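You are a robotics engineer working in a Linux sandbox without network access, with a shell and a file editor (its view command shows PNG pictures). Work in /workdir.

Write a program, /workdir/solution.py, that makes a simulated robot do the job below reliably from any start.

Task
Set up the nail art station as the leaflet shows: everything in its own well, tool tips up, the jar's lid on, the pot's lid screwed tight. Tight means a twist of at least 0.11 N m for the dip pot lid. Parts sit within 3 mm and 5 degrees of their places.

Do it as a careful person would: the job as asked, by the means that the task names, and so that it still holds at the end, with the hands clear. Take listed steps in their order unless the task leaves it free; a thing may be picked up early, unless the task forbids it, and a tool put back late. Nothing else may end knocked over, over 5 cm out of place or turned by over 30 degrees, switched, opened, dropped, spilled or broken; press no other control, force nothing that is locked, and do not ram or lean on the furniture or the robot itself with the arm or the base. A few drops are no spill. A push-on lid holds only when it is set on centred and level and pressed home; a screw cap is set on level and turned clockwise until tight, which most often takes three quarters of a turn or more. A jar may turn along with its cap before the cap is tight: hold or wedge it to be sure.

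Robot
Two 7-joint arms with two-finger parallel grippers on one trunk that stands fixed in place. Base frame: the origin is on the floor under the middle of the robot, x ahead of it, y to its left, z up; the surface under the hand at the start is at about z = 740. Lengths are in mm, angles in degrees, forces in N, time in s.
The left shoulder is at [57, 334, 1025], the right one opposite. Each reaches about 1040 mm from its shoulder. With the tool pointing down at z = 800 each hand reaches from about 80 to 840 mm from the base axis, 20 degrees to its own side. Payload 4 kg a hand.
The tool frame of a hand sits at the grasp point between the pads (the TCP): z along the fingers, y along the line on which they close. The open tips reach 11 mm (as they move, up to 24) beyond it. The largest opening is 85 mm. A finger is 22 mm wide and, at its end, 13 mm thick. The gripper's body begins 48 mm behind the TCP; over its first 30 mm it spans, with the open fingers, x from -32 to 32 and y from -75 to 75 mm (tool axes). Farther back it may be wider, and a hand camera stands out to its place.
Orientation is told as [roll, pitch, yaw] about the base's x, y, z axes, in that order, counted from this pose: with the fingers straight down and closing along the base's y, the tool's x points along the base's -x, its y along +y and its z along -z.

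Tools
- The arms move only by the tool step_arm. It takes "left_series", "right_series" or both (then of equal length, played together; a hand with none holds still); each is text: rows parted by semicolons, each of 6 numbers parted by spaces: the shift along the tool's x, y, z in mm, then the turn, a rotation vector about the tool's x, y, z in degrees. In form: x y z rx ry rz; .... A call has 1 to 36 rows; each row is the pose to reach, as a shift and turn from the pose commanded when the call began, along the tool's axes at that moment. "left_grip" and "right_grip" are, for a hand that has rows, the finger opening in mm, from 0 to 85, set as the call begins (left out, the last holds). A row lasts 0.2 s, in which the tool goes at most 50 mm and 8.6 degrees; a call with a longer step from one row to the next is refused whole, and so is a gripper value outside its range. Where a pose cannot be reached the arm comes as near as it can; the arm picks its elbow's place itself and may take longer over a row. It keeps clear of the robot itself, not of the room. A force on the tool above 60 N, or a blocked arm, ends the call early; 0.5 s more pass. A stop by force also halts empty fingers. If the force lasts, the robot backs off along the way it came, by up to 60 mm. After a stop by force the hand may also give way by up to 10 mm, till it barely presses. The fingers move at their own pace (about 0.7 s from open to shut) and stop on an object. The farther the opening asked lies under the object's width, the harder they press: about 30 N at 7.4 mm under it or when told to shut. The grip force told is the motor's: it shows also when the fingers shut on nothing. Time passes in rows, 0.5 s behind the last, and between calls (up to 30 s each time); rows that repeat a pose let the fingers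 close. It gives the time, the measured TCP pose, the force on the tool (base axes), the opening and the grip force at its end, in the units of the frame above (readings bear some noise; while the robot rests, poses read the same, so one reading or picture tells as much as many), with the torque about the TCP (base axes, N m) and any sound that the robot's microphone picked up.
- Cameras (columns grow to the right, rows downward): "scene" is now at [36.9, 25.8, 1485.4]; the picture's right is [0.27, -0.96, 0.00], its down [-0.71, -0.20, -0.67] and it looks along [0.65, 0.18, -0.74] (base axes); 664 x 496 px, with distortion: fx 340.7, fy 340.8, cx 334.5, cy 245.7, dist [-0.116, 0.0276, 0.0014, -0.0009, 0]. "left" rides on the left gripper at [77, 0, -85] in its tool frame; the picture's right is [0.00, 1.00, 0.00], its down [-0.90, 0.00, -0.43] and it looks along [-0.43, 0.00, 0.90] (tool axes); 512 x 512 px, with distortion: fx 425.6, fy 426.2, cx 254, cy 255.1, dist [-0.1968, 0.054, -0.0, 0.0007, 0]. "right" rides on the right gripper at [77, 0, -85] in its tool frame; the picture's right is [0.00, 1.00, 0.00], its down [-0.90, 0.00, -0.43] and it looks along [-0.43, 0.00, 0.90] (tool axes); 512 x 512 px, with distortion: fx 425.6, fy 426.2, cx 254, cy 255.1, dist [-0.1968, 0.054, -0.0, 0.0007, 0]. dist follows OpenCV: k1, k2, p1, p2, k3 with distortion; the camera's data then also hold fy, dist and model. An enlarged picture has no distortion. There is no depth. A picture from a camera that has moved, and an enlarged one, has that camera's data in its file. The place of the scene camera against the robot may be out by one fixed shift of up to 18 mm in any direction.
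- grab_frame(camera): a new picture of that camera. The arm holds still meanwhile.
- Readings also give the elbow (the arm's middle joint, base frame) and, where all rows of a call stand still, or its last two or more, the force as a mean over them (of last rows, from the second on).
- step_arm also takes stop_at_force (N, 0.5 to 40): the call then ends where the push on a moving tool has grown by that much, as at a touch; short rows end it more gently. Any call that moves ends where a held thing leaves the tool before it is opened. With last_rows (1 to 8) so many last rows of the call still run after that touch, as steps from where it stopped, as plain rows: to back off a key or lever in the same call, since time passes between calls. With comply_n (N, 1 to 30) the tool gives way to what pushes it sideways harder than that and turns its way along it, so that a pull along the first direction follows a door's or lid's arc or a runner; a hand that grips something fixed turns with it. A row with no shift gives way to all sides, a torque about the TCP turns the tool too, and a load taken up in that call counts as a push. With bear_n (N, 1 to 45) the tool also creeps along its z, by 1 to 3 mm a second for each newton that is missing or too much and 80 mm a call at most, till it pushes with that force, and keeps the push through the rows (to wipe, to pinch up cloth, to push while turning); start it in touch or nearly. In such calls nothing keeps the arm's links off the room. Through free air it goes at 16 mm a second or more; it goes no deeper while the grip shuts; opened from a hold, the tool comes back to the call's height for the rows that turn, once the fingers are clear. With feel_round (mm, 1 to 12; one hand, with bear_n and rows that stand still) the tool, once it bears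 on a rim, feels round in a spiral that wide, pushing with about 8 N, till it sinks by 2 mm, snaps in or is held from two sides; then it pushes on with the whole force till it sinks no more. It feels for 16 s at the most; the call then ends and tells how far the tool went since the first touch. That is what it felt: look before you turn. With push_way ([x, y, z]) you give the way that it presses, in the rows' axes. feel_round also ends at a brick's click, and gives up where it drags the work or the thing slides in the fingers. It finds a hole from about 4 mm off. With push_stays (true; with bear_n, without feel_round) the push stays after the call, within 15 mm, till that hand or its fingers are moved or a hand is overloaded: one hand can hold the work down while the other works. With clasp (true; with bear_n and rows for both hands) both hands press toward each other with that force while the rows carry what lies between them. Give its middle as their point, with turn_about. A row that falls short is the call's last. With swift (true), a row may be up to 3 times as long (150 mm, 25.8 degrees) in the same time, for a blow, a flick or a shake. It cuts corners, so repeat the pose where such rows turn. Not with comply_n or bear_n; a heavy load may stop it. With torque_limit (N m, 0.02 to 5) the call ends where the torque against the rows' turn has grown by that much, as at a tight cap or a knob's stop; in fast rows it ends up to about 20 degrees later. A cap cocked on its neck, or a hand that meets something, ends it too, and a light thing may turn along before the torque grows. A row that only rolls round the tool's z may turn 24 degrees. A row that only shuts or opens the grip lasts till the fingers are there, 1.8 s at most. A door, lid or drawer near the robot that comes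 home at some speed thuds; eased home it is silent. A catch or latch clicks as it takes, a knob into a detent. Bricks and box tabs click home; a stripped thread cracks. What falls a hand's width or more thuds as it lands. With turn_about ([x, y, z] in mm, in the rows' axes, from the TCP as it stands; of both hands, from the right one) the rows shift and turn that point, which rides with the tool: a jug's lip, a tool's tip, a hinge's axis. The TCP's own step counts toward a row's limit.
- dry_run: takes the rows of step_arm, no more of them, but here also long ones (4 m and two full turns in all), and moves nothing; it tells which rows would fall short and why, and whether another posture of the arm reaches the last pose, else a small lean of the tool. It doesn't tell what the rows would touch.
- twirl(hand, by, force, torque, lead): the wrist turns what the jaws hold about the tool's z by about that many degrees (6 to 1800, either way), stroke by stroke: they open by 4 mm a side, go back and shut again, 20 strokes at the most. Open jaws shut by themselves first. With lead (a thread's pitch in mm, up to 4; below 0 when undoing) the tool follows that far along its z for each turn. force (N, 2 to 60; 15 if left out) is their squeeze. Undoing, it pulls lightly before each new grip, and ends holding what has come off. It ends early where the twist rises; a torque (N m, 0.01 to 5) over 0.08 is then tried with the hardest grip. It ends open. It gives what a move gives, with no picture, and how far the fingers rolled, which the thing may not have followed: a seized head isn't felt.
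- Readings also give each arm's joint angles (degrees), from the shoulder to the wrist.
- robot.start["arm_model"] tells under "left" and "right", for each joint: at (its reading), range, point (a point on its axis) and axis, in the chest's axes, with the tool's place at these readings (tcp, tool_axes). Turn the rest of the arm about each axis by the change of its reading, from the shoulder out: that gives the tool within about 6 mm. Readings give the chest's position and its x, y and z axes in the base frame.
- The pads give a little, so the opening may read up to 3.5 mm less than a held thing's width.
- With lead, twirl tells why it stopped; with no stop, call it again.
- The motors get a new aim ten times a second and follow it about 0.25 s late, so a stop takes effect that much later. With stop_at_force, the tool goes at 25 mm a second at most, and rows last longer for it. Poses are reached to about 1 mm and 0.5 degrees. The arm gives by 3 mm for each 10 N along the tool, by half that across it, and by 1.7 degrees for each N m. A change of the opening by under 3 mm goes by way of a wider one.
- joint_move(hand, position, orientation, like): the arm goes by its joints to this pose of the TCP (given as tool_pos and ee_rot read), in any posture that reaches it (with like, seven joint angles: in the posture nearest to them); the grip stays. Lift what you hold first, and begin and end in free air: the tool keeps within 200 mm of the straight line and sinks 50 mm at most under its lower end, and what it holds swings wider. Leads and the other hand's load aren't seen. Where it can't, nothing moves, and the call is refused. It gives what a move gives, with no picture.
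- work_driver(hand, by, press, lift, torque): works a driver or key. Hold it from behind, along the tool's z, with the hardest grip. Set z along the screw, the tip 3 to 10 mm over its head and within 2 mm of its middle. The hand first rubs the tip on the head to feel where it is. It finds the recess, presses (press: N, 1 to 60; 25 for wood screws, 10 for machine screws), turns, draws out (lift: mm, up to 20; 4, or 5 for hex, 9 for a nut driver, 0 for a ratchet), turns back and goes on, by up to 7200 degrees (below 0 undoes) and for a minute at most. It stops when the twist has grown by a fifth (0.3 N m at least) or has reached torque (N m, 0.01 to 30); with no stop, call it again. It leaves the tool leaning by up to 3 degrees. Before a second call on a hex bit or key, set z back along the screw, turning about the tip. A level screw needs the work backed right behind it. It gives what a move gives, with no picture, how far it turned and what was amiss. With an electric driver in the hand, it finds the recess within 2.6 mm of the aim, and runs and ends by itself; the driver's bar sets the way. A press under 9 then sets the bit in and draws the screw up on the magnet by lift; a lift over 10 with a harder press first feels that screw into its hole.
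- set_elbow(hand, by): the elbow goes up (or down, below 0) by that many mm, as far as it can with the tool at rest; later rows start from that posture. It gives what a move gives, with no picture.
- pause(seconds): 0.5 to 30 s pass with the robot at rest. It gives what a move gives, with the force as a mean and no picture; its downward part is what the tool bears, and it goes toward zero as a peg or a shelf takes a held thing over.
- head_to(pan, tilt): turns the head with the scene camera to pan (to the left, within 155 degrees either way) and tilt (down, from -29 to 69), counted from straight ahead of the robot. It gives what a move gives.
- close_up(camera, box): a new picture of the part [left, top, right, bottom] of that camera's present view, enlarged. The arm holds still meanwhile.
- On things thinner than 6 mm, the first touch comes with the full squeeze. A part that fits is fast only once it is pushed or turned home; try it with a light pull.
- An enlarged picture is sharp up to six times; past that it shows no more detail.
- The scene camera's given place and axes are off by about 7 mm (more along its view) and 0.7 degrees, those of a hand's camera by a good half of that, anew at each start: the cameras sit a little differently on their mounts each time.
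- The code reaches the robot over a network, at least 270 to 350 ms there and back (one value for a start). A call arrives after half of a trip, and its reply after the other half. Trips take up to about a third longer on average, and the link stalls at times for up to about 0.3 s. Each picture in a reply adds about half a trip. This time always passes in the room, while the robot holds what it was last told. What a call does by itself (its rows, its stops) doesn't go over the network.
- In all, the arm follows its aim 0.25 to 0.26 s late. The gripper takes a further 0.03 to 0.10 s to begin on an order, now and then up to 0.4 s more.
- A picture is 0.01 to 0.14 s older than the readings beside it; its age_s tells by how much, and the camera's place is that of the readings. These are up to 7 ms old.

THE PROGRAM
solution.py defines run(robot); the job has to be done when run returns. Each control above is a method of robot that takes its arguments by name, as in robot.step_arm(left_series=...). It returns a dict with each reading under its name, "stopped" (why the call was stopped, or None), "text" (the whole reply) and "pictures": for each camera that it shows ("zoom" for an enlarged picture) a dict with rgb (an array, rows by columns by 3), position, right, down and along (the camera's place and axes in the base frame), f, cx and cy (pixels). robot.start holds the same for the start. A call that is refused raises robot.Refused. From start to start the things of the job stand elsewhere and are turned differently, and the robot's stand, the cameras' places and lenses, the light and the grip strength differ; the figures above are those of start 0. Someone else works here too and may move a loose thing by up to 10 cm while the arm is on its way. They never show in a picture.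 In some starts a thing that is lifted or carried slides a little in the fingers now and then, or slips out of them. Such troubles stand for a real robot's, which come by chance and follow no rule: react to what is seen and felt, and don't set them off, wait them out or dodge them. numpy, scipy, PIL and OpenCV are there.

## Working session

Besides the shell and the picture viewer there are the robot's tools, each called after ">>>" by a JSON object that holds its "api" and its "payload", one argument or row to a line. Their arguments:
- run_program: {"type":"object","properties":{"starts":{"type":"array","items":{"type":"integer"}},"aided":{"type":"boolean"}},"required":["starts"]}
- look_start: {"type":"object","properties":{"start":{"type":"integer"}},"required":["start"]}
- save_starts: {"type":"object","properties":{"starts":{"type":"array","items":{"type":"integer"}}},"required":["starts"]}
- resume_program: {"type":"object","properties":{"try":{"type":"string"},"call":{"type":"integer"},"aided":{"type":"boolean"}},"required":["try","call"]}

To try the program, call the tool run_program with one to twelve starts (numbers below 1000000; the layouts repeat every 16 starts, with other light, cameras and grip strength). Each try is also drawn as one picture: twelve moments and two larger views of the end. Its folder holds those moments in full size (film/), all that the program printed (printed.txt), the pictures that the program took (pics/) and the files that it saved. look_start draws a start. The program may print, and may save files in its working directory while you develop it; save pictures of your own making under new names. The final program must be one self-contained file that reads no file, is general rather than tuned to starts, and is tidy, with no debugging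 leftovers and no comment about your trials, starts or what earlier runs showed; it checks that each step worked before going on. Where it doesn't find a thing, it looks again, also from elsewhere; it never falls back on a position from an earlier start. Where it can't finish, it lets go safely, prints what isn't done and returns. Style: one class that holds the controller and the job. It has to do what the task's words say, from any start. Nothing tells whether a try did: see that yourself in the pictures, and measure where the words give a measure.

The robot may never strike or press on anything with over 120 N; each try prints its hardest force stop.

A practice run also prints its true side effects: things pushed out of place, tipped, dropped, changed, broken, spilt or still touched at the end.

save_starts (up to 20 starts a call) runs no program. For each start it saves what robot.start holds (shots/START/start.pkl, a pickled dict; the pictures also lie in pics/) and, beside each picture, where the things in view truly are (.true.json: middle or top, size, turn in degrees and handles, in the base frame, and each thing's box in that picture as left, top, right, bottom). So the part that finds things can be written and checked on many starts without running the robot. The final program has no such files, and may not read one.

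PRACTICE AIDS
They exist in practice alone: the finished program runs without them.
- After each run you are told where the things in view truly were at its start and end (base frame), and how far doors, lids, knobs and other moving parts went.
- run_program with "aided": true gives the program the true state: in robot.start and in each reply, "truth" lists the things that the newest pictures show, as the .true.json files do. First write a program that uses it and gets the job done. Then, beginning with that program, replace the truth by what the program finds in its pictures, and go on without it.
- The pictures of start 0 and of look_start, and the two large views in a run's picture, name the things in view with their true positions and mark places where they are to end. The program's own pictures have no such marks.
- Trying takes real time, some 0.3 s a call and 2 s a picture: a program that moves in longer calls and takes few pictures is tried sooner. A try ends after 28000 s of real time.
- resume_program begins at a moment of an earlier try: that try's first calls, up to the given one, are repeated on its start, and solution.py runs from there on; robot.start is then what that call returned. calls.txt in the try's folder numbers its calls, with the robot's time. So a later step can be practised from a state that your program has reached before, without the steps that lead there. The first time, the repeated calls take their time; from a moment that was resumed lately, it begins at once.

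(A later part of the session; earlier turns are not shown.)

```bash
cd /workdir; sed -n 1,420p dev/p5_robot.py
```

```text
# ---------------------------------------------------------------------------------- the robot

SEEN = 0.5          # the least score at which a part counts as found
TIGHT = 0.2         # the twist, in N m, to which the pot's lid is screwed; the task asks for 0.11
PITCH = 3.0         # of the pot's thread
LEANS = (0, 15, -15, 30, -30, 45, -45)


class Setback(Exception):
    """A step did not work out."""


class Station:
    """The controller and the job."""

    def __init__(self, robot):
        self.robot = robot
        self.readings = dict(robot.start)
        chest, arms = np.array(robot.start["chest position"]), robot.start["arm_model"]
        self.shoulders = {hand: chest + arms[hand]["point"][1] for hand in SIDES}
        self.mounts = dict.fromkeys(SIDES, MOUNT)
        self.scene_error = np.eye(4)
        self.desk = DESK
        self.organiser = None
        self.leaflets = []
        self.rest = None
        self.ground = np.zeros((0, 3))      # spots that are safely on the desk
        self.models = dict(PARTS)
        self.places = {}        # where each part was last seen
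        self.last_seen = {}     # the same for parts that have gone missing
        self.held = {}          # for a hand that holds a part: its name and its pose in the hand
        self.seated = set()     # the parts that have been put in their places
        self.mirages = []       # parts that the head took to be where a hand then did not find them

    # ------------------------------------------------------------------------------ readings

    def call(self, control, **arguments):
        try:
            reply = getattr(self.robot, control)(**arguments)
        except self.robot.Refused as refusal:
            raise Setback(f"a move was refused: {refusal}") from refusal
        self.readings.update(reply)
        return reply["stopped"]

    def tool(self, hand):
        pose = shift(*self.readings[f"{hand}_tool_pos"])
        pose[:3, :3] = Rotation.from_euler("xyz", self.readings[f"{hand}_ee_rot"], degrees=True).as_matrix()
        return pose @ DOWN

    def width(self, hand):
        return self.readings[f"{hand}_width"]

    def bodies(self, width):
        return hand_solids(int(np.clip(round(width), 0, 85)))

    def load(self, hand):
        """The pose of the part that a hand holds."""
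        return self.tool(hand) @ self.held[hand][1]

    # ----------------------------------------------------------------------- what stands where

    def parts_but(self, names):
        return [(self.models[name], pose) for name, pose in self.places.items() if name not in names]

    def obstacles(self, *names):
        """Points on all that stands on the desk, but for these parts."""
        things = [(ORGANISER, self.organiser), *((LEAFLET, pose) for pose in self.leaflets)]
        if self.rest is not None and not set(names) & set(TOOLS):
            things.append((REST, self.rest))
        return np.vstack([apply(pose, model.skin) for model, pose in things + self.parts_but(names)])

    def blockers(self, *names):
        """What may hide a thing from a camera, but for the things named."""
        things = self.parts_but(names)
        things += [(self.models[name], self.load(hand)) for hand, (name, *_) in self.held.items() if name not in names]
        if "organiser" not in names:
            things.append((ORGANISER, self.organiser))
        return [(body, pose, 1.5) for model, pose in things for body in model.solids]

    def target(self, name):
        """Where the leaflet puts a part."""
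        if name in LIDS:
            vessel, height = LIDS[name]
            return self.places[vessel] @ shift(z=height)
        x, y, _, depth = WELLS[name]
        return self.organiser @ shift(x, y, TOP - depth)

    def vacant(self, name, pose, raised):
        """Whether a part could be here, given what else is; if raised, it would be on the organiser."""
        middle = apply(pose, self.models[name].solids[0].middle)
        if raised and (abs(apply(inv(self.organiser), middle)[:2]) > [150, 80]).any():
            return False
        for leaflet in self.leaflets:
            x, y, _ = apply(inv(leaflet), middle)
            if abs(x) < 210 and y > 0:
                return False
        others = [(ORGANISER, self.organiser), *self.parts_but([name])]
        return all(gap(model.solids, where, middle[None]) > 3 for model, where in others)

    # -------------------------------------------------------------------------------- moving

    def play(self, hand, poses, grip=None, **options):
        """Moves a hand through these poses, and tells why it stopped early if it did."""
        if grip is not None:
            options[f"{hand}_grip"] = float(np.clip(grip, 0, 85))
        for first in range(0, len(poses), 30):
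            back = inv(self.tool(hand))
            rows = (" ".join(f"{value:.2f}" for value in vector_of(back @ pose)) for pose in poses[first:first + 30])
            stopped = self.call("step_arm", **{f"{hand}_series": ";".join(rows)}, **options)
            if self.slipped(hand):
                raise Setback("it slipped out of the fingers")
            if stopped:
                return stopped
        return None

    def slipped(self, hand):
        return hand in self.held and self.width(hand) < self.held[hand][2] - 4

    def move(self, hand, goal, grip=None, pace=40.0):
        """Moves a hand straight to a pose through free air."""
        stopped = self.play(hand, line(self.tool(hand), goal, pace), grip)
        if stopped:
            raise Setback(stopped)

    def settle(self, hand, goal, within=0.8):
        """Moves a hand straight to a pose and corrects what it falls short by."""
        for _ in range(4):
            error = vector_of(inv(self.tool(hand)) @ goal)
            if norm(error[:3]) < within and norm(error[3:]) < 0.5 * within + 0.2:
                return
            self.move(hand, goal, pace=20.0)
        if norm((self.tool(hand) - goal)[:3, 3]) > within + 2.5:
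            raise Setback("the arm fell short")

    def feel(self, hand, goal, force, pace):
        """Moves a hand straight to a pose until it touches something; tells whether it did."""
        return self.play(hand, line(self.tool(hand), goal, pace), stop_at_force=force) is not None

    def grip(self, hand, width):
        self.play(hand, [self.tool(hand)], grip=width)

    def moving_bodies(self, hand, width):
        """A hand's bodies and those of its load, each with its pose in the hand."""
        groups = [(self.bodies(width), np.eye(4))]
        if hand in self.held:
            groups.append((self.models[self.held[hand][0]].solids, self.held[hand][1]))
        return groups

    def travel(self, hand, goal, grip=None, within=3.0):
        """Takes a hand to a pose by rising, crossing over everything, and coming down."""
        start = self.tool(hand)
        roll = 180 - SIDES[hand] * self.readings[f"{hand}_joint angles"][6]
        for pose in [start, *between(start, goal, 24)]:
            roll += wrap(posture(self.shoulders[hand], pose)[2] - roll)
        extra = -360 * (roll // 360)
        groups = self.moving_bodies(hand, max(self.width(hand), grip or 0))
        corners = np.vstack([apply(inside, body.corners) for bodies, inside in groups for body in bodies])
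        hang = max(-(corners @ pose[2, :3]).min() for pose in [start, *between(start, goal, 8, extra)])
        points = np.zeros((0, 3)) if self.organiser is None else self.obstacles()
        for height in self.desk + hang + np.arange(92, 300, 15):
            top, over = (shift(z=max(height - pose[2, 3], 0)) @ pose for pose in (start, goal))
            if all(gap(bodies, pose @ inside, points) > 12
                   for pose in line(top, over, 20, extra) for bodies, inside in groups):
                break
        rows = line(top, over, 40, extra)
        if top[2, 3] > start[2, 3] + 1:
            rows = line(start, top, 20) + [top] + rows
        stopped = self.play(hand, rows, grip)
        if stopped:
            raise Setback(stopped)
        self.settle(hand, goal, within)

    def park(self, hand):
        """Takes a hand out of the other's way and out of the head's view, and untwists its arm."""
        side = SIDES[hand]
        goal = hand_pose([460, 560 * side, self.desk + 280], 180)
        if norm((self.tool(hand) - goal)[:3, 3]) > 20:
            self.travel(hand, goal, within=8.0)
            swivel, pitch, twist = self.readings[f"{hand}_joint angles"][:3]
            if (abs(swivel) > 80 or pitch < 0 or abs(twist) > 100) and hand not in self.held:
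                self.call("joint_move", hand=hand, position=goal[:3, 3].tolist(), orientation=[0, 0, 180],
                          like=[15 * side, 25, -20 * side, 85, 10 * side, 75, -20 * side])

    def reach_out(self, hand, goal, grip=None):
        self.park(OTHER[hand])
        self.travel(hand, goal, grip)

    # -------------------------------------------------------------------------------- seeing

    def bare_desk(self, camera):
        """The spots on the desk that the organiser does not hide from a camera."""
        if self.organiser is None:
            return self.ground
        return self.ground[~hidden(camera[:3, 3], self.ground, [(ORGANISER.solids[0], self.organiser, 20)])]

    def look(self, hand):
        picture = self.robot.grab_frame(camera=hand)["pictures"][hand]
        pose = self.tool(hand) @ self.mounts[hand]
        view = make_view(picture, pose, self.bare_desk(pose))
        view.blockers = [(body, self.tool(hand), 1.5) for body in self.bodies(self.width(hand))[:4]]
        view.blockers += [(body, self.tool(OTHER[hand]), 3.0) for body in self.bodies(self.width(OTHER[hand]))]
        return view

    def survey(self):
        """Three enlarged pictures of the desk from the head, with the arms out of the way."""
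        for hand in SIDES:
            self.park(hand)
        self.call("head_to", pan=3, tilt=55)
        lens, views = self.robot.start["pictures"]["scene"], []
        for column in (-1, 0, 1):
            box = np.array([column - 1, -0.78, column + 1, 0.78]) * 0.45 * lens["f"] + [lens["cx"], lens["cy"]] * 2
            box = np.clip(box, 0, [*lens["rgb"].shape[1::-1]] * 2).astype(int).tolist()
            picture = self.robot.close_up(camera="scene", box=box)["pictures"]["zoom"]
            pose = self.scene_error @ camera_pose(picture)
            views.append(make_view(picture, pose, self.bare_desk(pose)))
        return views

    def find_organiser(self, views):
        box, blockers, fits = np.array([-150, 150, -80, 80]), self.blockers("organiser"), []
        for rough in stencil(views, "wood", sheet(WORK_AREA, 5, self.desk + TOP), box, box + [-30, 30, -30, 30]):
            view = min(views, key=lambda view: norm(project(view, rough[:3, 3]) - view.size / 2))
            attitudes = [turn(z=bearing(rough[:, 0]) + yaw) for yaw in (-2, 0, 2, 178, 180, 182)]
            for pose in search(view, ORGANISER, attitudes, grid(24, 3) + rough[:3, 3] - TOP * UP, keep=3):
                fits.append(refine_level([view], ORGANISER, pose, blockers, reach=4, rise=3))
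        fit = best_of(fits)
        if fit.score < SEEN:
            raise Setback("the organiser was not found")
        return fit.pose

    def find_leaflets(self, views):
        area = (apply(self.organiser, ORGANISER.corners)[:, 0].max(), 1000, -540, 900)
        poses = stencil(views, "paper", sheet(area, 4, self.desk), (-210, 210, 0, 36), (-240, 240, -24, 36),
                        keep=4, yaws=range(-120, -59, 3))
        self.leaflets = []
        for fit in sorted((refine_level(views, LEAFLET, pose, reach=12) for pose in poses), key=lambda fit: -fit.score):
            if fit.score > 0.4 and all(abs(apply(inv(other), fit.pose[:3, 3])[0]) > 380 for other in self.leaflets):
                self.leaflets.append(fit.pose)

    def find(self, views, name, area=WORK_AREA, fallen=False):
        """The best fit of a part in this area, as it normally rests or however it may have fallen."""
        model, blockers, fits = self.models[name], self.blockers(name), []
        heights = [self.desk, self.desk + TOP] if fallen else [self.desk]
        if name in TOOLS:
            heights = [self.desk + 14, *heights] if self.rest is not None else [self.desk + 14]
        for height in heights:
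            found = [] if name in TOOLS else find_upright(views, model, area, height, blockers)
            if name in TOOLS or fallen and model.girth:
                found += find_lying(views, model, area, height, blockers)
            fits += [fit for fit in found if self.vacant(name, fit.pose, raised=height > self.desk + 20)]
        return best_of(fits)

    def find_parts(self, views):
        """Finds the parts that are not yet in place; the most telling ones go first."""
        names = ("jar", "pot", "pot lid", "amber", "jade", "cocoa", *TOOLS, "ivory", "saucer", "jar lid")
        names = [name for name in names if name not in self.seated]
        for name in names:
            self.places.pop(name, None)
        for name in names:
            fit = self.find(views, name)
            if fit.score > SEEN - 0.05 and not any(other == name and norm((pose - fit.pose)[:3, 3]) < 10
                                                   for other, pose in self.mirages):
                self.places[name] = fit.pose

    def resurvey(self):
        """New pictures from the head; the organiser is followed if they show it elsewhere."""
        views = self.survey()
        fit = refine_level(views, ORGANISER, self.organiser, self.blockers("organiser"))
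        if fit.support < 0.5:
            self.follow(self.find_organiser(views))
        return views

    def seek(self, name):
        """Looks for a part with the head, and then with the hands from above, all over the desk."""
        self.find_parts(self.resurvey())
        near = self.last_seen.get(name, self.organiser)[:3, 3] * [1, 1, 0] + self.desk * UP
        spots = sheet(np.array(WORK_AREA) + [130, -80, 150, -50], 190, self.desk).reshape(-1, 3)
        for spot in sorted([near, *spots], key=lambda spot: norm(spot - near)):
            if name in self.places:
                return
            hand = "left" if spot[1] > 0 else "right"
            pose = self.vantage(hand, spot, bearing(self.shoulders[hand] - spot), 330, 40)
            if pose is not None:
                self.reach_out(hand, pose, grip=85)
                fit = self.find([self.look(hand)], name, around(spot, 170), fallen=True)
                if fit.score > SEEN + 0.1:
                    self.places[name] = fit.pose
        if name not in self.places:
            raise Setback("it was not found")

    def vantage(self, hand, point, azimuth, height, out):
        """A pose from which a hand's camera, so high and so far out to that side, sees the point."""
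        eye = point + apply(turn(z=azimuth), [out, 0, height])
        points, options = self.obstacles(), []
        for lean, swing in product((0, 15, 30, -15, -30), (0, -20, 20, -45, 45, -90, 90)):
            pose = hand_pose([0, 0, 0], azimuth + 180 + swing, lean)
            pose = shift(*(eye - apply(pose, MOUNT[:3, 3]))) @ pose
            askew = angle_between(point - eye, (pose @ MOUNT @ turn(x=6))[:3, 2])
            if askew < 20 and gap(self.bodies(85), pose, points) > 25:
                options.append((strain(self.shoulders[hand], pose) + askew, pose))
        cost, pose = min(options, key=lambda option: option[0], default=(np.inf, None))
        return pose if cost < np.inf else None

    def sight_organiser(self, view, rise=1.0):
        """The organiser's pose in a hand camera's picture, which may have it off in height by rise."""
        blockers = self.blockers("organiser")
        last = shift(z=self.desk - self.organiser[2, 3]) @ self.organiser
        fits = []
        for reach in (4, 10, 20):
            fits.append(refine_level([view], ORGANISER, last, blockers, reach, rise))
            if fits[-1].support > 0.7:
                return fits[-1].pose
        attitudes = [turn(z=bearing(last[:, 0]) + yaw) for yaw in (-4, 0, 4)]
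        for pose in search(view, ORGANISER, attitudes, last[:3, 3] + grid(45, 3), keep=3):
            fits.append(refine_level([view], ORGANISER, pose, blockers, rise=rise))
        fit = max(fits, key=lambda fit: fit.support)
        if fit.support < 0.5:
            raise Setback("the organiser is not where it was")
        return fit.pose

    def calibrate(self, hand):
        """Finds how a camera sits on its hand, from views of the organiser from all round."""
        middle = apply(self.organiser, [0, 0, TOP])
        towards = self.shoulders[hand] - middle
        point, sights = middle + 40 * towards * [1, 1, 0] / norm(towards), []
        for azimuth, height, out in ((-110, 250, 120), (-45, 300, 60), (0, 260, 30), (45, 230, 150), (110, 270, 110)):
            pose = self.vantage(hand, point, bearing(-towards) + SIDES[hand] * azimuth, height, out)
            if pose is not None:
                self.reach_out(hand, pose, grip=85)
                view = self.look(hand)
                fit = refine_freely([view], ORGANISER, self.sight_organiser(view, rise=10), reach=3, tilt=2)
                sights.append((self.tool(hand), inv(view.pose) @ fit.pose))
        if len(sights) < 3:
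            raise Setback("the organiser cannot be seen from enough sides")
        guess = shift(*self.organiser[:2, 3], self.desk) @ turn(z=bearing(self.organiser[:, 0]))

        def placed(unknowns):
            return shift(*unknowns[6:9]) @ guess @ turn(z=unknowns[9])

        def errors(unknowns):
            return np.concatenate([vector_of(inv(placed(unknowns)) @ tool @ MOUNT @ step(unknowns[:6]) @ seen)
                                   * [1, 1, 1, 3, 3, 3] for tool, seen in sights])

        spread, unknowns = [6, 6, 8, 0.7, 0.7, 0.7, 50, 50, 0.7, 5], np.zeros(10)
        for scale in (20, 4, 1, 0.4):
            unknowns = solve(errors, 1.0, unknowns, spread, scale)
        if np.sort(abs(errors(unknowns)))[-3] > 2.5:
            raise Setback("the views of the organiser disagree")
        self.mounts[hand], self.organiser = MOUNT @ step(unknowns[:6]), placed(unknowns)

    def get_ready(self):
        views = self.survey()
        seen = self.organiser = self.find_organiser(views)
        self.ground = desk_spots(views, self.desk)
        self.find_leaflets(views)
        heights = []
        for hand in SIDES:
            self.calibrate(hand)
            heights.append(self.organiser[2, 3])
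        self.desk = self.organiser[2, 3] = np.mean(heights)
        error = self.organiser @ inv(refine_freely(views, ORGANISER, seen, tilt=0.3).pose)
        self.scene_error = error @ self.scene_error
        for view in views:
            view.pose = error @ view.pose
        self.find_leaflets(views)
        self.find_parts(views)
        tools = [self.places[name] for name in TOOLS if name in self.places]
        if tools:
            x, y, _ = np.mean([apply(pose, [0, 0, 55]) for pose in tools], axis=0)
            self.rest = shift(x, y, self.desk) @ turn(z=bearing(tools[0][:, 2]))
        self.ground = desk_spots(views, self.desk)

    def lose(self, name, pose):
        self.places.pop(name, None)
        self.seated.discard(name)
        self.last_seen[name] = pose

    def sight(self, view, name):
        """Finds a part in a hand camera's picture, where it last was or near by; tells how far off."""
        model, last, blockers = self.models[name], self.places[name], self.blockers(name)
        rise = 5 if name in TOOLS else 0.01
        fit = refine_level([view], model, last, blockers, rise=rise)
        for reach in (20, 140):
            if fit.score < SEEN + 0.15:
                area = around(apply(last, model.solids[0].middle), reach + 60 * (name in TOOLS))
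                fit = best_of([fit, self.find([view], name, area)])
        if fit.score < SEEN:
            self.lose(name, last)
            self.mirages.append((name, last))
            raise Setback("it is not where it was")
        self.places[name] = fit.pose
        return norm((fit.pose - last)[:3, 3])

    def sight_neighbours(self, view, name):
        """Brings the places of the loose parts round a part up to date."""
        for other, pose in list(self.places.items()):
            if other == name or other in self.seated or norm((pose - self.places[name])[:2, 3]) > 200:
                continue
            model, blockers = self.models[other], self.blockers(other)
            fit = refine_level([view], model, pose, blockers, reach=7)
            if fit.score < 0.25 and shown_share(view, model, pose, blockers) > 0.6:
                fit = self.find([view], other, around(apply(pose, model.solids[0].middle), 170))
            if fit.score > SEEN + 0.1:
                self.places[other] = fit.pose

    def read_turn(self, view, name):
        """Finds which way the saucer's dots or the open pot's labels face."""
        if name == "saucer" or name == "pot" and "pot lid" not in self.seated:
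            by = (dots_turn if name == "saucer" else slit_turn)(view, self.places[name])
            if by is None:
                raise Setback("it cannot be seen which way it faces")
            self.places[name] = self.places[name] @ turn(z=by)

    def sight_load(self, hand, view):
        """Finds how a part sits in the fingers, which it may have slid in."""
        name, inside, width = self.held[hand]
        model, tool, blockers = self.models[name], self.tool(hand), self.blockers(name)
        pads = shift(z=fingertip(width) - 10)

        def fit_from(first, spread, reach):
            return refine([view], model, lambda u: tool @ pads @ step(first + u) @ inv(pads) @ inside,
```

```bash
cd /workdir; sed -n 421,830p dev/p5_robot.py
```

```text
                          spread, reach, blockers)

        fit = fit_from(np.zeros(6), [0.8, 0.5, 0.8, 0.3, 0.3 if name in TOOLS else 1.5, 1], 2.0)
        slid = max((fit_from(np.array([0, 0, out, 0, swing, 0]), [3, 0.5, 3, 0.3, 5, 1], 3.0)
                    for out, swing in ((0, 0), (5, 0), (10, 0), (2, 9), (2, -9))), key=lambda fit: fit.support)
        if slid.support > fit.support + 0.12:
            fit = slid
        if fit.support > 0.35:
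            self.held[hand] = name, inv(tool) @ fit.pose, width

    # ------------------------------------------------------------------------------ planning

    def cost_of(self, hand, pose, width, points, clear=3.0):
        """How awkward and cramped a pose near the desk is, and the way up from it."""
        shoulder = self.shoulders[hand]
        cost = strain(shoulder, pose) + 0.3 * strain(shoulder, shift(z=85) @ pose)
        if cost == np.inf:
            return cost
        room = gap(self.bodies(width), pose, points)
        return cost + 3 * max(14 - room, 0) if room > clear else np.inf

    def top_grasp(self, name, yaw, lean=0.0):
        """The hand's pose in a part's frame when it grips the part from its upper end."""
        model, sine = self.models[name], abs(np.sin(np.radians(lean)))
        height = max(model.tips + 8, 2.5 + 8 * np.cos(np.radians(lean)) + 11 * sine)
        return hand_pose([0, 0, height], yaw, lean) @ shift(z=8 - fingertip(model.width))

    def side_grasp(self, name, pose, yaw):
        """The hand's pose in the frame of a lying part when it grips across the part."""
        model = self.models[name]
        point = apply(pose, [0, 0, model.waist])
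        point[2] = max(point[2] - 7, self.desk + 1.5) + fingertip(model.girth)
        return inv(pose) @ hand_pose(point, bearing(pose[:, 2]) + yaw)

    def settings(self, hand, name, grasp, target, points, known=None):
        """The cheapest way to set a part down with this grasp: its cost, and the part's turn."""
        known = {} if known is None else known
        options = []
        for by in range(0, 360, self.models[name].period or 15):
            pose = target @ turn(z=by) @ grasp
            key = (hand, *np.round(pose[:3].ravel(), 2))
            if key not in known:
                known[key] = self.cost_of(hand, pose, self.models[name].width + 10, points, clear=1.0)
            options.append((known[key], by))
        return min(options)

    def pickings(self, name, pose):
        """The ways to pick a part up at this pose, each with its cost."""
        model, points, options = self.models[name], self.obstacles(name), []
        upright = pose[2, 2] > 0.7
        if upright:
            yaws = range(0, 360, 90 if model.square else 15)
            grasps = [(abs(lean), self.top_grasp(name, yaw, lean)) for lean, yaw in product(LEANS, yaws)]
        else:
            grasps = [(0, self.side_grasp(name, pose, yaw)) for yaw in (0, 180)]
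        width = model.width if upright else model.girth
        for hand, (lean, grasp) in product(SIDES, grasps):
            cost = lean + self.cost_of(hand, pose @ grasp, width + 20, points)
            if cost < np.inf and strain(self.shoulders[hand], pose @ grasp @ shift(z=-100)) < np.inf:
                change = vector_of(inv(self.tool(hand)) @ pose @ grasp)
                options.append(SimpleNamespace(hand=hand, grasp=grasp, lean=lean, width=width, upright=upright,
                                               cost=cost + norm(change[3:]) / 40 + norm(change[:3]) / 150))
        return options

    def plan(self, name, pose):
        """The best way to take a part from this pose to its place in one go, or None."""
        target, points, known, best = self.target(name), self.obstacles(name), {}, None
        for way in sorted(self.pickings(name, pose), key=lambda way: way.cost):
            if best and way.cost > best.cost:
                break
            if way.upright and not (way.lean and name in LIDS):
                way.cost += self.settings(way.hand, name, way.grasp, target, points, known)[0]
            elif not way.upright:
                way.cost += self.settings(OTHER[way.hand], name, self.top_grasp(name, 0), target, points, known)[0]
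            else:
                continue
            if way.cost < (best.cost if best else np.inf):
                best = way
        return best

    def free_spots(self, name):
        """Spots on the desk with room for a part, the roomiest near the middle first."""
        points, spots = self.obstacles(), self.ground
        room = cKDTree(points[:, :2]).query(spots[:, :2])[0] - (70 if name in TOOLS else self.models[name].radius + 18)
        order = np.argsort(norm(spots[:, :2] - [440, 0], axis=1) - 4 * np.minimum(room, 30))
        return spots[order][room[order] > 0]

    def plan_relay(self, name, pose):
        """A way to take a part to a free spot on the desk, from which it can go on to its place."""
        model, points = self.models[name], self.obstacles(name)
        ways = sorted(self.pickings(name, pose), key=lambda way: way.cost)
        for spot in self.free_spots(name)[:40]:
            for way, yaw in product(ways[:10], (0, 30, -30, 60, -60, 90, -90, 135, -135, 180)):
                there = shift(*spot) @ turn(z=yaw + bearing(pose[:, 0 if way.upright else 2]))
                way.relay = there if way.upright else lying(model, there)
                if self.cost_of(way.hand, way.relay @ way.grasp, way.width + 20, points) < 50:
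                    if self.plan(name, way.relay):
                        return way
                    break
        raise Setback("no hand can take it to its place")

    def choose(self, name):
        way = self.plan(name, self.places[name])
        if way is None:
            return self.plan_relay(name, self.places[name])
        way.relay = None
        return way

    # ------------------------------------------------------------------------------ handling

    def lookout(self, pose):
        """The pose from which a hand looks at what it is about to grip, or has let go of."""
        return pose @ shift(z=-100)

    def pick(self, name):
        """Finds a part, grips it, and tells how it is to go on."""
        if name not in self.places:
            self.seek(name)
        model, way = self.models[name], self.choose(name)
        self.reach_out(way.hand, self.lookout(self.places[name] @ way.grasp), way.width + 20)
        view = self.look(way.hand)
        self.sight(view, name)
        self.sight_neighbours(view, name)
        self.read_turn(view, name)
        way = self.choose(name)
        hand, above = way.hand, (model.height - model.tips if way.upright else model.girth) + 14
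        self.reach_out(hand, self.lookout(self.places[name] @ way.grasp), way.width + 20)
        self.settle(hand, self.places[name] @ way.grasp @ shift(z=-above), within=2.0)
        if self.sight(self.look(hand), name) > 5:
            raise Setback("it was moved")
        if not way.upright:
            way.grasp = self.side_grasp(name, self.places[name], 0 if way.grasp[2, 0] < 0 else 180)
        goal = self.places[name] @ way.grasp
        self.settle(hand, goal @ shift(z=-above), within=1.5)
        if self.feel(hand, goal, force=5, pace=5):
            raise Setback("the fingers met something on their way")
        fit = refine_level([self.look(hand)], model, self.places[name], self.blockers(name), reach=2.5)
        if fit.support < 0.35:
            raise Setback("it is not between the fingers")
        self.close(hand, name, fit.pose, way.width)
        return way

    def close(self, hand, name, pose, width):
        """Shuts the fingers on a part at this pose; they centre it between them."""
        self.grip(hand, 0)
        if not -4.5 < self.width(hand) - width < 3:
            raise Setback("the fingers did not close on it properly")
        inside = inv(self.tool(hand)) @ pose
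        gripped = apply(inside, [0, 0, apply(inv(inside), [0, 0, fingertip(width) - 8])[2]])
        aligned = turn(*np.degrees(np.cross(inside[:3, 2], inside[:3, 2] * [1, 0, 1])))
        inside = shift(*gripped * [1, 0, 1]) @ aligned @ shift(*-gripped) @ inside
        self.held[hand] = name, inside, self.width(hand)
        self.places.pop(name, None)

    def release(self, hand):
        """Opens the fingers as far as there is room, and draws them back."""
        self.places[self.held[hand][0]] = self.load(hand)
        name, _, width = self.held.pop(hand)
        points = self.obstacles(name)
        more = next((by for by in (24, 17) if gap(self.bodies(width + by), self.tool(hand), points) > 4), 10)
        self.grip(hand, width + more)
        self.withdraw(hand)

    def withdraw(self, hand):
        self.move(hand, self.lookout(self.tool(hand)), pace=25)

    def set_down(self, hand, pose):
        """Sets a held part down on the desk."""
        self.reach_out(hand, shift(z=85) @ pose @ inv(self.held[hand][1]))
        self.sight_load(hand, self.look(hand))
        goal = pose @ inv(self.held[hand][1])
        self.settle(hand, shift(z=80) @ goal, within=3.0)
        if not self.feel(hand, shift(z=5) @ goal, force=3, pace=5):
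            self.feel(hand, shift(z=-8) @ goal, force=2.5, pace=1)
        self.release(hand)

    def put_aside(self, hand):
        """Sets a held part down on a free spot; a tool that is held by its end is laid down."""
        name, inside, width = self.held[hand]
        model, points, axis = self.models[name], self.obstacles(), inside[:3, 2]
        lean = 0 if abs(axis[0]) > 0.9 else -70 if name in TOOLS else np.degrees(np.arctan2(-axis[0], -axis[2]))
        for spot, yaw in product(self.free_spots(name)[:60], range(0, 360, 30)):
            pose = hand_pose([0, 0, 0], yaw, lean) @ inside
            corners = apply(pose, model.corners)
            pose = shift(*(spot - [*corners[:, :2].mean(0), corners[:, 2].min()])) @ pose
            if self.cost_of(hand, pose @ inv(inside), width + 20, points) < 40:
                self.set_down(hand, pose)
                if name in TOOLS and lean:
                    self.lose(name, pose)
                return
        raise Setback("there is no room to set it down")

    def hand_over(self, giver):
        """Passes a part that is held across to the other hand, which takes it by its upper end.

        The two hands close at right angles, so that between them they centre it both ways.
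        """
        taker, side = OTHER[giver], SIDES[giver]
        name, inside, _ = self.held[giver]
        model, way = self.models[name], np.sign(inside[0, 2])
        self.travel(giver, hand_pose([450, 70 * side, self.desk + 225], 90 * side * way, -45 * way))
        self.sight_load(giver, self.look(giver))
        pose = self.load(giver)
        across = bearing(self.tool(giver)[:3, 2] @ pose[:3, :3])
        goal = min((pose @ self.top_grasp(name, across + yaw) for yaw in (90, -90)),
                   key=lambda goal: strain(self.shoulders[taker], goal))
        self.travel(taker, goal @ shift(z=model.tips - model.height - 50), grip=model.width + 26)
        self.settle(taker, goal @ shift(z=model.tips - model.height - 10), within=1.5)
        if self.feel(taker, goal, force=5, pace=5):
            raise Setback("the hands met")
        self.settle(taker, goal, within=0.9)
        self.close(taker, name, self.load(giver), model.width)
        del self.held[giver]
        self.grip(giver, model.girth + 24)
        self.move(giver, self.tool(giver) @ shift(z=-80), pace=25)
        self.park(giver)
        return taker

    def follow(self, organiser):
        """Takes note of the organiser's new pose; what stands in it has gone along."""
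        for name in self.seated & set(self.places):
            self.places[name] = organiser @ inv(self.organiser) @ self.places[name]
        self.organiser = organiser

    def line_up(self, hand, rim):
        """Holds a part over its place and looks at both; gives the part's pose in that place."""
        name = self.held[hand][0]
        for _ in range(3):
            cost, by = self.settings(hand, name, inv(self.held[hand][1]), self.target(name), self.obstacles())
            if cost == np.inf:
                raise Setback("it cannot be set in its place as it is held")
            over = shift(z=rim + (65 if name in LIDS else 45)) @ self.target(name) @ turn(z=by)
            self.reach_out(hand, over @ inv(self.held[hand][1]))
            view = self.look(hand)
            self.sight_load(hand, view)
            try:
                self.follow(self.sight_organiser(view))
            except Setback:
                self.resurvey()
                continue
            if norm((self.target(name) - self.load(hand))[:2, 3]) < 12:
                if name in LIDS:
                    self.sight_vessel(view, LIDS[name][0])
                return self.target(name) @ turn(z=by)
        raise Setback("it could not be lined up with its place")

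    def sight_vessel(self, view, name):
        fit = refine_level([view], self.models[name], self.places[name], self.blockers(name), 2.5, rise=0.5)
        if fit.support < 0.4:
            raise Setback(f"the {name} was not seen")
        self.places[name] = fit.pose

    def lower(self, hand, place, rim, seat):
        """Lowers a held part gently until it touches; tells how far over its place it is then."""
        goal = place @ inv(self.held[hand][1])
        if self.load(hand)[2, 3] - place[2, 3] > rim + 12:
            self.settle(hand, shift(z=rim + 30) @ goal, within=4.0)
            if self.feel(hand, shift(z=rim + 3) @ goal, force=4, pace=5):
                return self.load(hand)[2, 3] - place[2, 3]
        self.settle(hand, shift(z=rim + 3) @ goal, within=0.7)
        heights = [rim + 2]
        while heights[-1] > seat - 4:
            heights.append(heights[-1] - (3.5 if seat + 5 < heights[-1] < rim - 3 else 0.8))
        start = shift(z=goal[2, 3] - self.tool(hand)[2, 3]) @ self.tool(hand)
        self.play(hand, [shift(z=height) @ start for height in heights], stop_at_force=2.5)
        return self.load(hand)[2, 3] - place[2, 3]

    def insert(self, hand, rim, seat=0.0):
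        """Finds a held part's way in: over its place, it rests at seat when it is in, and at rim if not."""
        for reach, count in ((0, 2), (1.2, 4), (2.2, 7), (1.2, 4), (3.0, 9)):
            place = self.line_up(hand, rim)
            for index in range(count + 1):
                nudge = apply(turn(z=360 * index / count), [reach * (index > 0), 0, 0])
                height = self.lower(hand, shift(*nudge) @ place, rim, seat)
                if height < (rim + seat) / 2:
                    return height
                if height > rim + 2:
                    name, inside, width = self.held[hand]
                    sunk = inv(self.tool(hand)) @ shift(z=rim - height) @ self.load(hand)
                    self.held[hand] = name, sunk, width
        raise Setback("it did not go in")

    def press(self, hand, force):
        """Pushes a held part down until it bears with this force."""
        self.feel(hand, shift(z=-20) @ self.tool(hand), force=force, pace=1.2)

    def screw(self, hand):
        """Sets the pot's lid on its thread and turns it until the twist is well over what counts as tight."""
        self.insert(hand, rim=8.4, seat=4.6)
        self.play(hand, [self.tool(hand)] * 5, bear_n=6)
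        self.places["pot lid"] = self.load(hand)
        del self.held[hand]
        stopped = self.call("twirl", hand=hand, by=1000, force=30, torque=TIGHT, lead=PITCH)
        rolled = self.readings["fingers rolled"]
        tight = "torque asked for" in (stopped or "") and rolled > 250
        if tight:
            self.models["pot"] = CLOSED_POT
            self.seated.add("pot lid")
            del self.places["pot lid"]
        else:
            self.call("twirl", hand=hand, by=-min(rolled + 90, 720), force=40, lead=-PITCH)
        self.grip(hand, self.models["pot lid"].width + 22)
        self.withdraw(hand)
        if not tight:
            raise Setback("it did not screw down tight")

    # ------------------------------------------------------------------------------- the job

    def in_place(self, views, name):
        """Whether the pictures show a part in its place, however it is turned."""
        model, target = self.models[name], self.target(name)
        yaw, blockers = bearing((inv(target) @ self.places[name])[:, 0]), self.blockers(name)
        fit = max((refine_level(views, model, target @ turn(z=yaw + by), blockers, reach=3, rise=0.5)
                   for by in ((0, -6, 6) if model.square else (0,))), key=lambda fit: fit.support)
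        if fit.support > 0.4 and norm((fit.pose - target)[:2, 3]) < 3:
            self.places[name] = fit.pose
            return True
        return False

    def askew(self, name, pose):
        """By how much a part at this pose is turned from how the leaflet shows it."""
        period = self.models[name].period
        return wrap(bearing((inv(self.target(name)) @ pose)[:, 0]), period) if period else 0.0

    def check(self, hand, name):
        """Looks whether a part sits in its place."""
        view = self.look(hand)
        self.follow(self.sight_organiser(view))
        if not self.in_place([view], name):
            self.seated.discard(name)
            raise Setback(f"the {name} does not sit in its place")
        self.seated.add(name)
        self.read_turn(view, name)

    def true_up(self, name):
        """Turns a part in its well until it faces as in the leaflet."""
        for _ in range(3):
            if abs(self.askew(name, self.places[name])) < 2.8:
                return
            hand = self.pick(name).hand
            turned = self.load(hand) @ turn(z=-self.askew(name, self.load(hand)))
            self.move(hand, turned @ inv(self.held[hand][1]))
            self.release(hand)
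            self.check(hand, name)

    def put_away(self, name):
        way = self.pick(name)
        if way.relay is not None:
            self.set_down(way.hand, way.relay)
            way = self.pick(name)
        hand = way.hand if way.upright else self.hand_over(way.hand)
        if name == "pot lid":
            self.screw(hand)
            self.check(hand, "pot")
            self.true_up("pot")
            return
        height = self.insert(hand, 7 if name in LIDS else WELLS[name][3])
        if name == "jar lid" or height > 2:
            self.press(hand, 20 if name == "jar lid" else 9)
        self.release(hand)
        self.check(hand, name)
        self.true_up(name)

    def recover(self):
        """Frees the hands after a setback: what they hold is set down, and they go up."""
        for hand in list(self.held):
            if self.slipped(hand):
                self.lose(self.held[hand][0], self.load(hand))
                del self.held[hand]
        for hand in SIDES:
            if hand not in self.held and (self.held or self.tool(hand)[2, 3] < self.desk + 150):
                self.grip(hand, self.width(hand) + 12)
                self.withdraw(hand)
        for hand in list(self.held):
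            self.put_aside(hand)

    def attempt(self, action, *arguments, tries=5):
        """Tries a step until it works; tells whether it did."""
        for _ in range(tries):
            try:
                self.recover()
                action(*arguments)
                return True
            except Setback as setback:
                self.report(arguments, setback)
        return False

    def report(self, arguments, setback):
        print(*arguments, setback)

    def run(self):
        if self.attempt(self.get_ready, tries=3):
            for name in PARTS:
                if name not in LIDS or LIDS[name][0] in self.seated:
                    self.attempt(self.put_away, name)
        for hand in SIDES:
            self.attempt(self.park, hand)
        print("not done:", [name for name in PARTS if name not in self.seated])


def run(robot):
    Station(robot).run()
```

```bash
cd /workdir; cat dev/tail.py dev/v.py dev/t13.py dev/show.py dev/ed.py
```

```text
# ---- development only
import time, pickle, traceback, os
NAMES={'wipes jar':'jar','dip pot':'pot','wipes jar lid':'jar lid','dip pot lid':'pot lid','mixing saucer':'saucer','cocoa polish bottle':'cocoa','jade polish bottle':'jade','ivory polish bottle':'ivory','amber polish bottle':'amber','flat brush':'flat brush','striping brush':'striping brush','marbling tool':'marbling tool','desk organiser':'organiser'}
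def _f(v):
    if isinstance(v,np.ndarray) and v.shape==(4,4): return str(np.round(v[:3,3],1).tolist())+'@%.1f'%bearing(v[:,0] if v[2,2]>.7 else v[:,2])+('' if v[2,2]>.9999 else '/%.1f'%np.degrees(np.arccos(np.clip(v[2,2],-1,1))))
    if isinstance(v,np.ndarray): return str(np.round(v,1).tolist())
    if isinstance(v,(float,np.floating)): return '%.2f'%v
    return str(v)
class Spy:
    def __init__(s,robot): s._r=robot; s.start=robot.start; s.Refused=robot.Refused; s.n=0; s.truth={}; s.on=None
    def __getattr__(s,k):
        f=getattr(s._r,k)
        def g(**a):
            s.n+=1; r=f(**a)
            for t in r.get('truth') or []:
                if t['name'] in NAMES: s.truth[NAMES[t['name']]]=t
            if s.on: s.on(k,a,r)
            return r
        return g
class Dev(Station):
    def __init__(s,robot):
        s.out=open('trace.txt','w'); s.t0=time.time(); s.snaps=[]
        super().__init__(Spy(robot)); s.robot.on=s.on; s.moves=[]
    def on(s,k,a,r):
        if k in('grab_frame','close_up'): return
        h=a.get('hand') or ('left' if 'left_series' in a else 'right')
        o={x:y for x,y in a.items() if 'series' not in x}
        n=len(a.get(h+'_series','').split(';'))
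        s.moves.append((s.robot.n,k,h,a,{x:y for x,y in r.items() if x not in('truth','pictures')}))
        s.out.write('   . %d t%.0f %s %s n%d %s -> %s %s w%.1f F%s M%s j%s %s\n'%(s.robot.n,r.get('t',0),k[:4],h[0],n,o or '',r[h+'_tool_pos'],r[h+'_ee_rot'],r[h+'_width'],r[h+'_contact_force'],r[h+'_moment'],np.round(r[h+'_joint angles']).astype(int).tolist(),(r.get('stopped') or '')[:110]))
        if k=='twirl': s.note('twirl',r.get('fingers rolled'),r['stopped'])
        for x in r:
            if 'sound' in x or 'heard' in x: s.note('SOUND',x,r[x])
    def note(s,*w,**k):
        s.out.write('%d t%.0f r%.0f '%(s.robot.n,s.readings.get('t',0),time.time()-s.t0)+' '.join([_f(x) for x in w]+['%s=%s'%(a,_f(b)) for a,b in k.items()])+'\n'); s.out.flush()
        if w and w[0]=='SETBACK':
            s.sb=getattr(s,'sb',0)+1
            if s.sb<5: print(s.robot.n,*[x[:70] for x in w[1:-1]])
            if s.sb>14: raise RuntimeError('too many')
    def err(s,name,pose):
        t=s.robot.truth.get(name)
        if not t or pose is None: return ''
        m=ORGANISER if name=='organiser' else PARTS[name]
        return 'err'+_f(apply(pose,[0,0,t['size'][2]/2])-t['centre'])+' true@%s/%s'%(t['yaw'],t['tilt'])
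    def snap(s,views):
        s.snaps.append(dict(n=s.robot.n,views=[dict(pose=v.pose,blockers=[(b.corners,p,m) for b,p,m in v.blockers]) for v in views],state=pickle.dumps({k:v for k,v in vars(s).items() if k in('readings','mounts','scene_error','desk','organiser','leaflets','rest','ground','places','held','models','seated','mirages','last_seen')}),truth=dict(s.robot.truth)))
    def look(s,hand):
        v=super().look(hand); s.snap([v]); return v
    def survey(s):
        v=super().survey(); s.snap(v); return v
    def calibrate(s,hand):
        super().calibrate(hand); s.note('mount',hand,vector_of(inv(MOUNT)@s.mounts[hand]),s.organiser,s.err('organiser',s.organiser))
    def find_leaflets(s,v):
        super().find_leaflets(v); s.note('leaflets',*s.leaflets)
    def find(s,views,name,*a,**k):
        f=super().find(views,name,*a,**k); s.note('find',name,f.score,f.support,f.pose,s.err(name,f.pose)); return f
    def report(s,a,e): s.note('SETBACK',*a,str(e),'@'+'<'.join(f.name for f in traceback.extract_tb(e.__traceback__)[:0:-1]))
    def lower(s,hand,*a):
        h=super().lower(hand,*a); s.note('lower',s.held[hand][0],h,(s.load(hand)-a[0])[:2,3]); return h
    def in_place(s,views,name):
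        r=super().in_place(views,name); p=s.places[name]; s.note('in place',name,r,(p-s.target(name))[:2,3],s.askew(name,p),s.err(name,p)); return r
    def close(s,hand,name,*a):
        super().close(hand,name,*a); s.note('closed',name,s.width(hand),s.err(name,s.load(hand)))
    def sight(s,views,name):
        d=super().sight(views,name); s.note('sight',name,d,s.places[name],s.err(name,s.places[name])); return d
    def sight_load(s,hand,view):
        a=s.held[hand][1]; super().sight_load(hand,view); n=s.held[hand][0]
        s.note('load',n,vector_of(s.held[hand][1])[:3]-a[:3,3],vector_of(s.held[hand][1]@inv(a))[3:],s.err(n,s.load(hand)))
    def choose(s,name):
        w=super().choose(name); s.note('choose',name,w.hand,attitude_of(s.places[name]@w.grasp),cost=w.cost,relay=w.relay); return w
    def follow(s,o):
        s.note('organiser',vector_of(inv(s.organiser)@o)); super().follow(o)
def run(robot):
    d=Dev(robot)
    try: d.run()
    except Exception: print(traceback.format_exc()[-400:])
    d.out.close(); pickle.dump(d.snaps,open('snaps.pkl','wb')); pickle.dump(d.moves,open('moves.pkl','wb'))
import pickle,time,json,sys
for f in ('p1_model','p2_parts','p3_vision','p4_hand','p5_robot'):
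    exec(compile(open('/workdir/dev/%s.py'%f).read(),'/workdir/dev/%s.py'%f,'exec'))
NAMES={'wipes jar':'jar','dip pot':'pot','wipes jar lid':'jar lid','dip pot lid':'pot lid','mixing saucer':'saucer','cocoa polish bottle':'cocoa','jade polish bottle':'jade','ivory polish bottle':'ivory','amber polish bottle':'amber','flat brush':'flat brush','striping brush':'striping brush','marbling tool':'marbling tool','desk organiser':'organiser'}
def true_poses(truth):
    out={}
    for t in truth:
        n=NAMES.get(t['name'])
        if n is None: continue
        h=t['size'][2]
        if t['tilt']>80 and n in PARTS and n in TOOLS:
            out[n]=shift(*t['centre'])@turn(z=t['yaw']+90)@turn(y=90)@shift(z=-h/2)
        else: out[n]=shift(*t['centre'])@turn(z=t['yaw'])@shift(z=-h/2)
    return out
def draw(img,view,model,pose,col=(0,255,0),blockers=()):
    e=outline(view,model,pose,blockers)
    for p in project(view,apply(pose,e.points)):
        if 0<=p[0]<img.shape[1] and 0<=p[1]<img.shape[0]: img[int(round(min(p[1],img.shape[0]-1))),int(round(min(p[0],img.shape[1]-1)))]=col
def model_of(n): return ORGANISER if n=='organiser' else PARTS[n]
def mock(s):
    return Station(SimpleNamespace(Refused=KeyError,start=pickle.load(open(f'/workdir/shots/{s%16}/start.pkl','rb'))))
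def f_(v):
    return str(np.round(v[:3,3],1).tolist())+'@%.1f'%bearing(v[:,0] if v[2,2]>.7 else v[:,2])

from PIL import Image
import glob
def load_pic(path):
    j=json.load(open(path[:-4]+'.json')); j['rgb']=np.array(Image.open(path).convert('RGB')); return j
def snaps(run):
    all_=pickle.load(open(f'/workdir/runs/{run}/snaps.pkl','rb'))
    files=sorted((f for f in glob.glob(f'/workdir/runs/{run}/pics/*.png') if not f.split('/')[-1].startswith('000')),key=lambda f:int(f.split('/')[-1].split('_')[0]))
    k=len(files)-sum(len(s['views']) for s in all_)
    for s in all_:
        for v in s['views']: v['path']=files[k]; k+=1
    return all_
def restore(run,snap):
    st=mock(int(run.split('start')[1])); vars(st).update(pickle.loads(snap['state']))
    n=snap['n']; k=len(snap['views']); views=[]
    for i,v in enumerate(snap['views']):
        p=v['path']
        view=make_view(load_pic(p),v['pose'],st.bare_desk(v['pose'])); view.blockers=[(solid(None,c),q,m) for c,q,m in v['blockers']]; view.path=p; views.append(view)
    return st,views
exec(open('/workdir/dev/v.py').read())
for run,ns in (('011_start1',(120,123,126,128)),('011_start3',(131,133,137,139)),('011_start8',(158,161)),('010_start1',(126,))):
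  for s in snaps(run):
    if s['n'] in ns:
        st,(v,)=restore(run,s); st.models['pot']=CLOSED_POT; st.places.pop('pot lid',None); b=st.blockers('pot')
        t=st.target('pot'); y=bearing((inv(t)@st.places['pot'])[:,0])
        fits=[refine_level([v],CLOSED_POT,t@turn(z=y+by),b,reach=3,rise=0.5) for by in (0,-6,6)]
        print(run,s['n'],s['truth']['pot']['yaw'],[(f_(f.pose)[-6:],round(float(f.support),2),round(float(f.score),2)) for f in fits])
run='011_start2'
for s in snaps(run):
    if s['n'] in (10,17,26):
        st,(v,)=restore(run,s); print(f_(st.sight_organiser(v,10)))
# show.py run n,n,... [name ...]: pictures with model outlines
exec(open('/workdir/dev/v.py').read())
ims=[]
for arg in sys.argv[1:]:
    run,ns=arg.split(':'); ns=[int(n) for n in ns.split(',')]
    for s in snaps(run):
        if s['n'] in ns:
            st,vs=restore(run,s)
            for v in vs:
                im=load_pic(v.path)['rgb'].copy()
                if st.organiser is not None:
                    draw(im,v,ORGANISER,st.organiser,(0,255,255),st.blockers('organiser'))
                    for n,p in st.places.items(): draw(im,v,PARTS[n],p,(0,255,0),st.blockers(n))
                    for h,(n,*_) in st.held.items(): draw(im,v,PARTS[n],st.load(h),(255,255,0),st.blockers(n))
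                cv2.putText(im,'%s:%d'%(run,s['n']),(3,14),0,0.5,(255,255,0),1); c=np.zeros((512,max(512,im.shape[1]),3),np.uint8); c[:im.shape[0],:im.shape[1]]=im[:512]; ims.append(c)
W=max(i.shape[1] for i in ims); ims=[np.pad(i,((0,0),(0,W-i.shape[1]),(0,0))) for i in ims]
k=3 if len(ims)!=4 else 2
while len(ims)%k and len(ims)>k: ims.append(0*ims[0])
Image.fromarray(np.vstack([np.hstack(ims[i:i+k]) for i in range(0,len(ims),k)])).save('/tmp/a.png')
class Ed:
    def __init__(s,name): s.p='/workdir/dev/'+name; s.s=open(s.p).read()
    def rep(s,old,new):
        assert s.s.count(old)==1,(s.s.count(old),old); s.s=s.s.replace(old,new)
    def cut(s,a,b,new):
        assert s.s.count(a)==1,(s.s.count(a),a); i=s.s.index(a); j=s.s.index(b,i+1); s.s=s.s[:i]+new+s.s[j:]
    def __enter__(s): return s
    def __exit__(s,t,*a):
        if t is None: open(s.p,'w').write(s.s)
```

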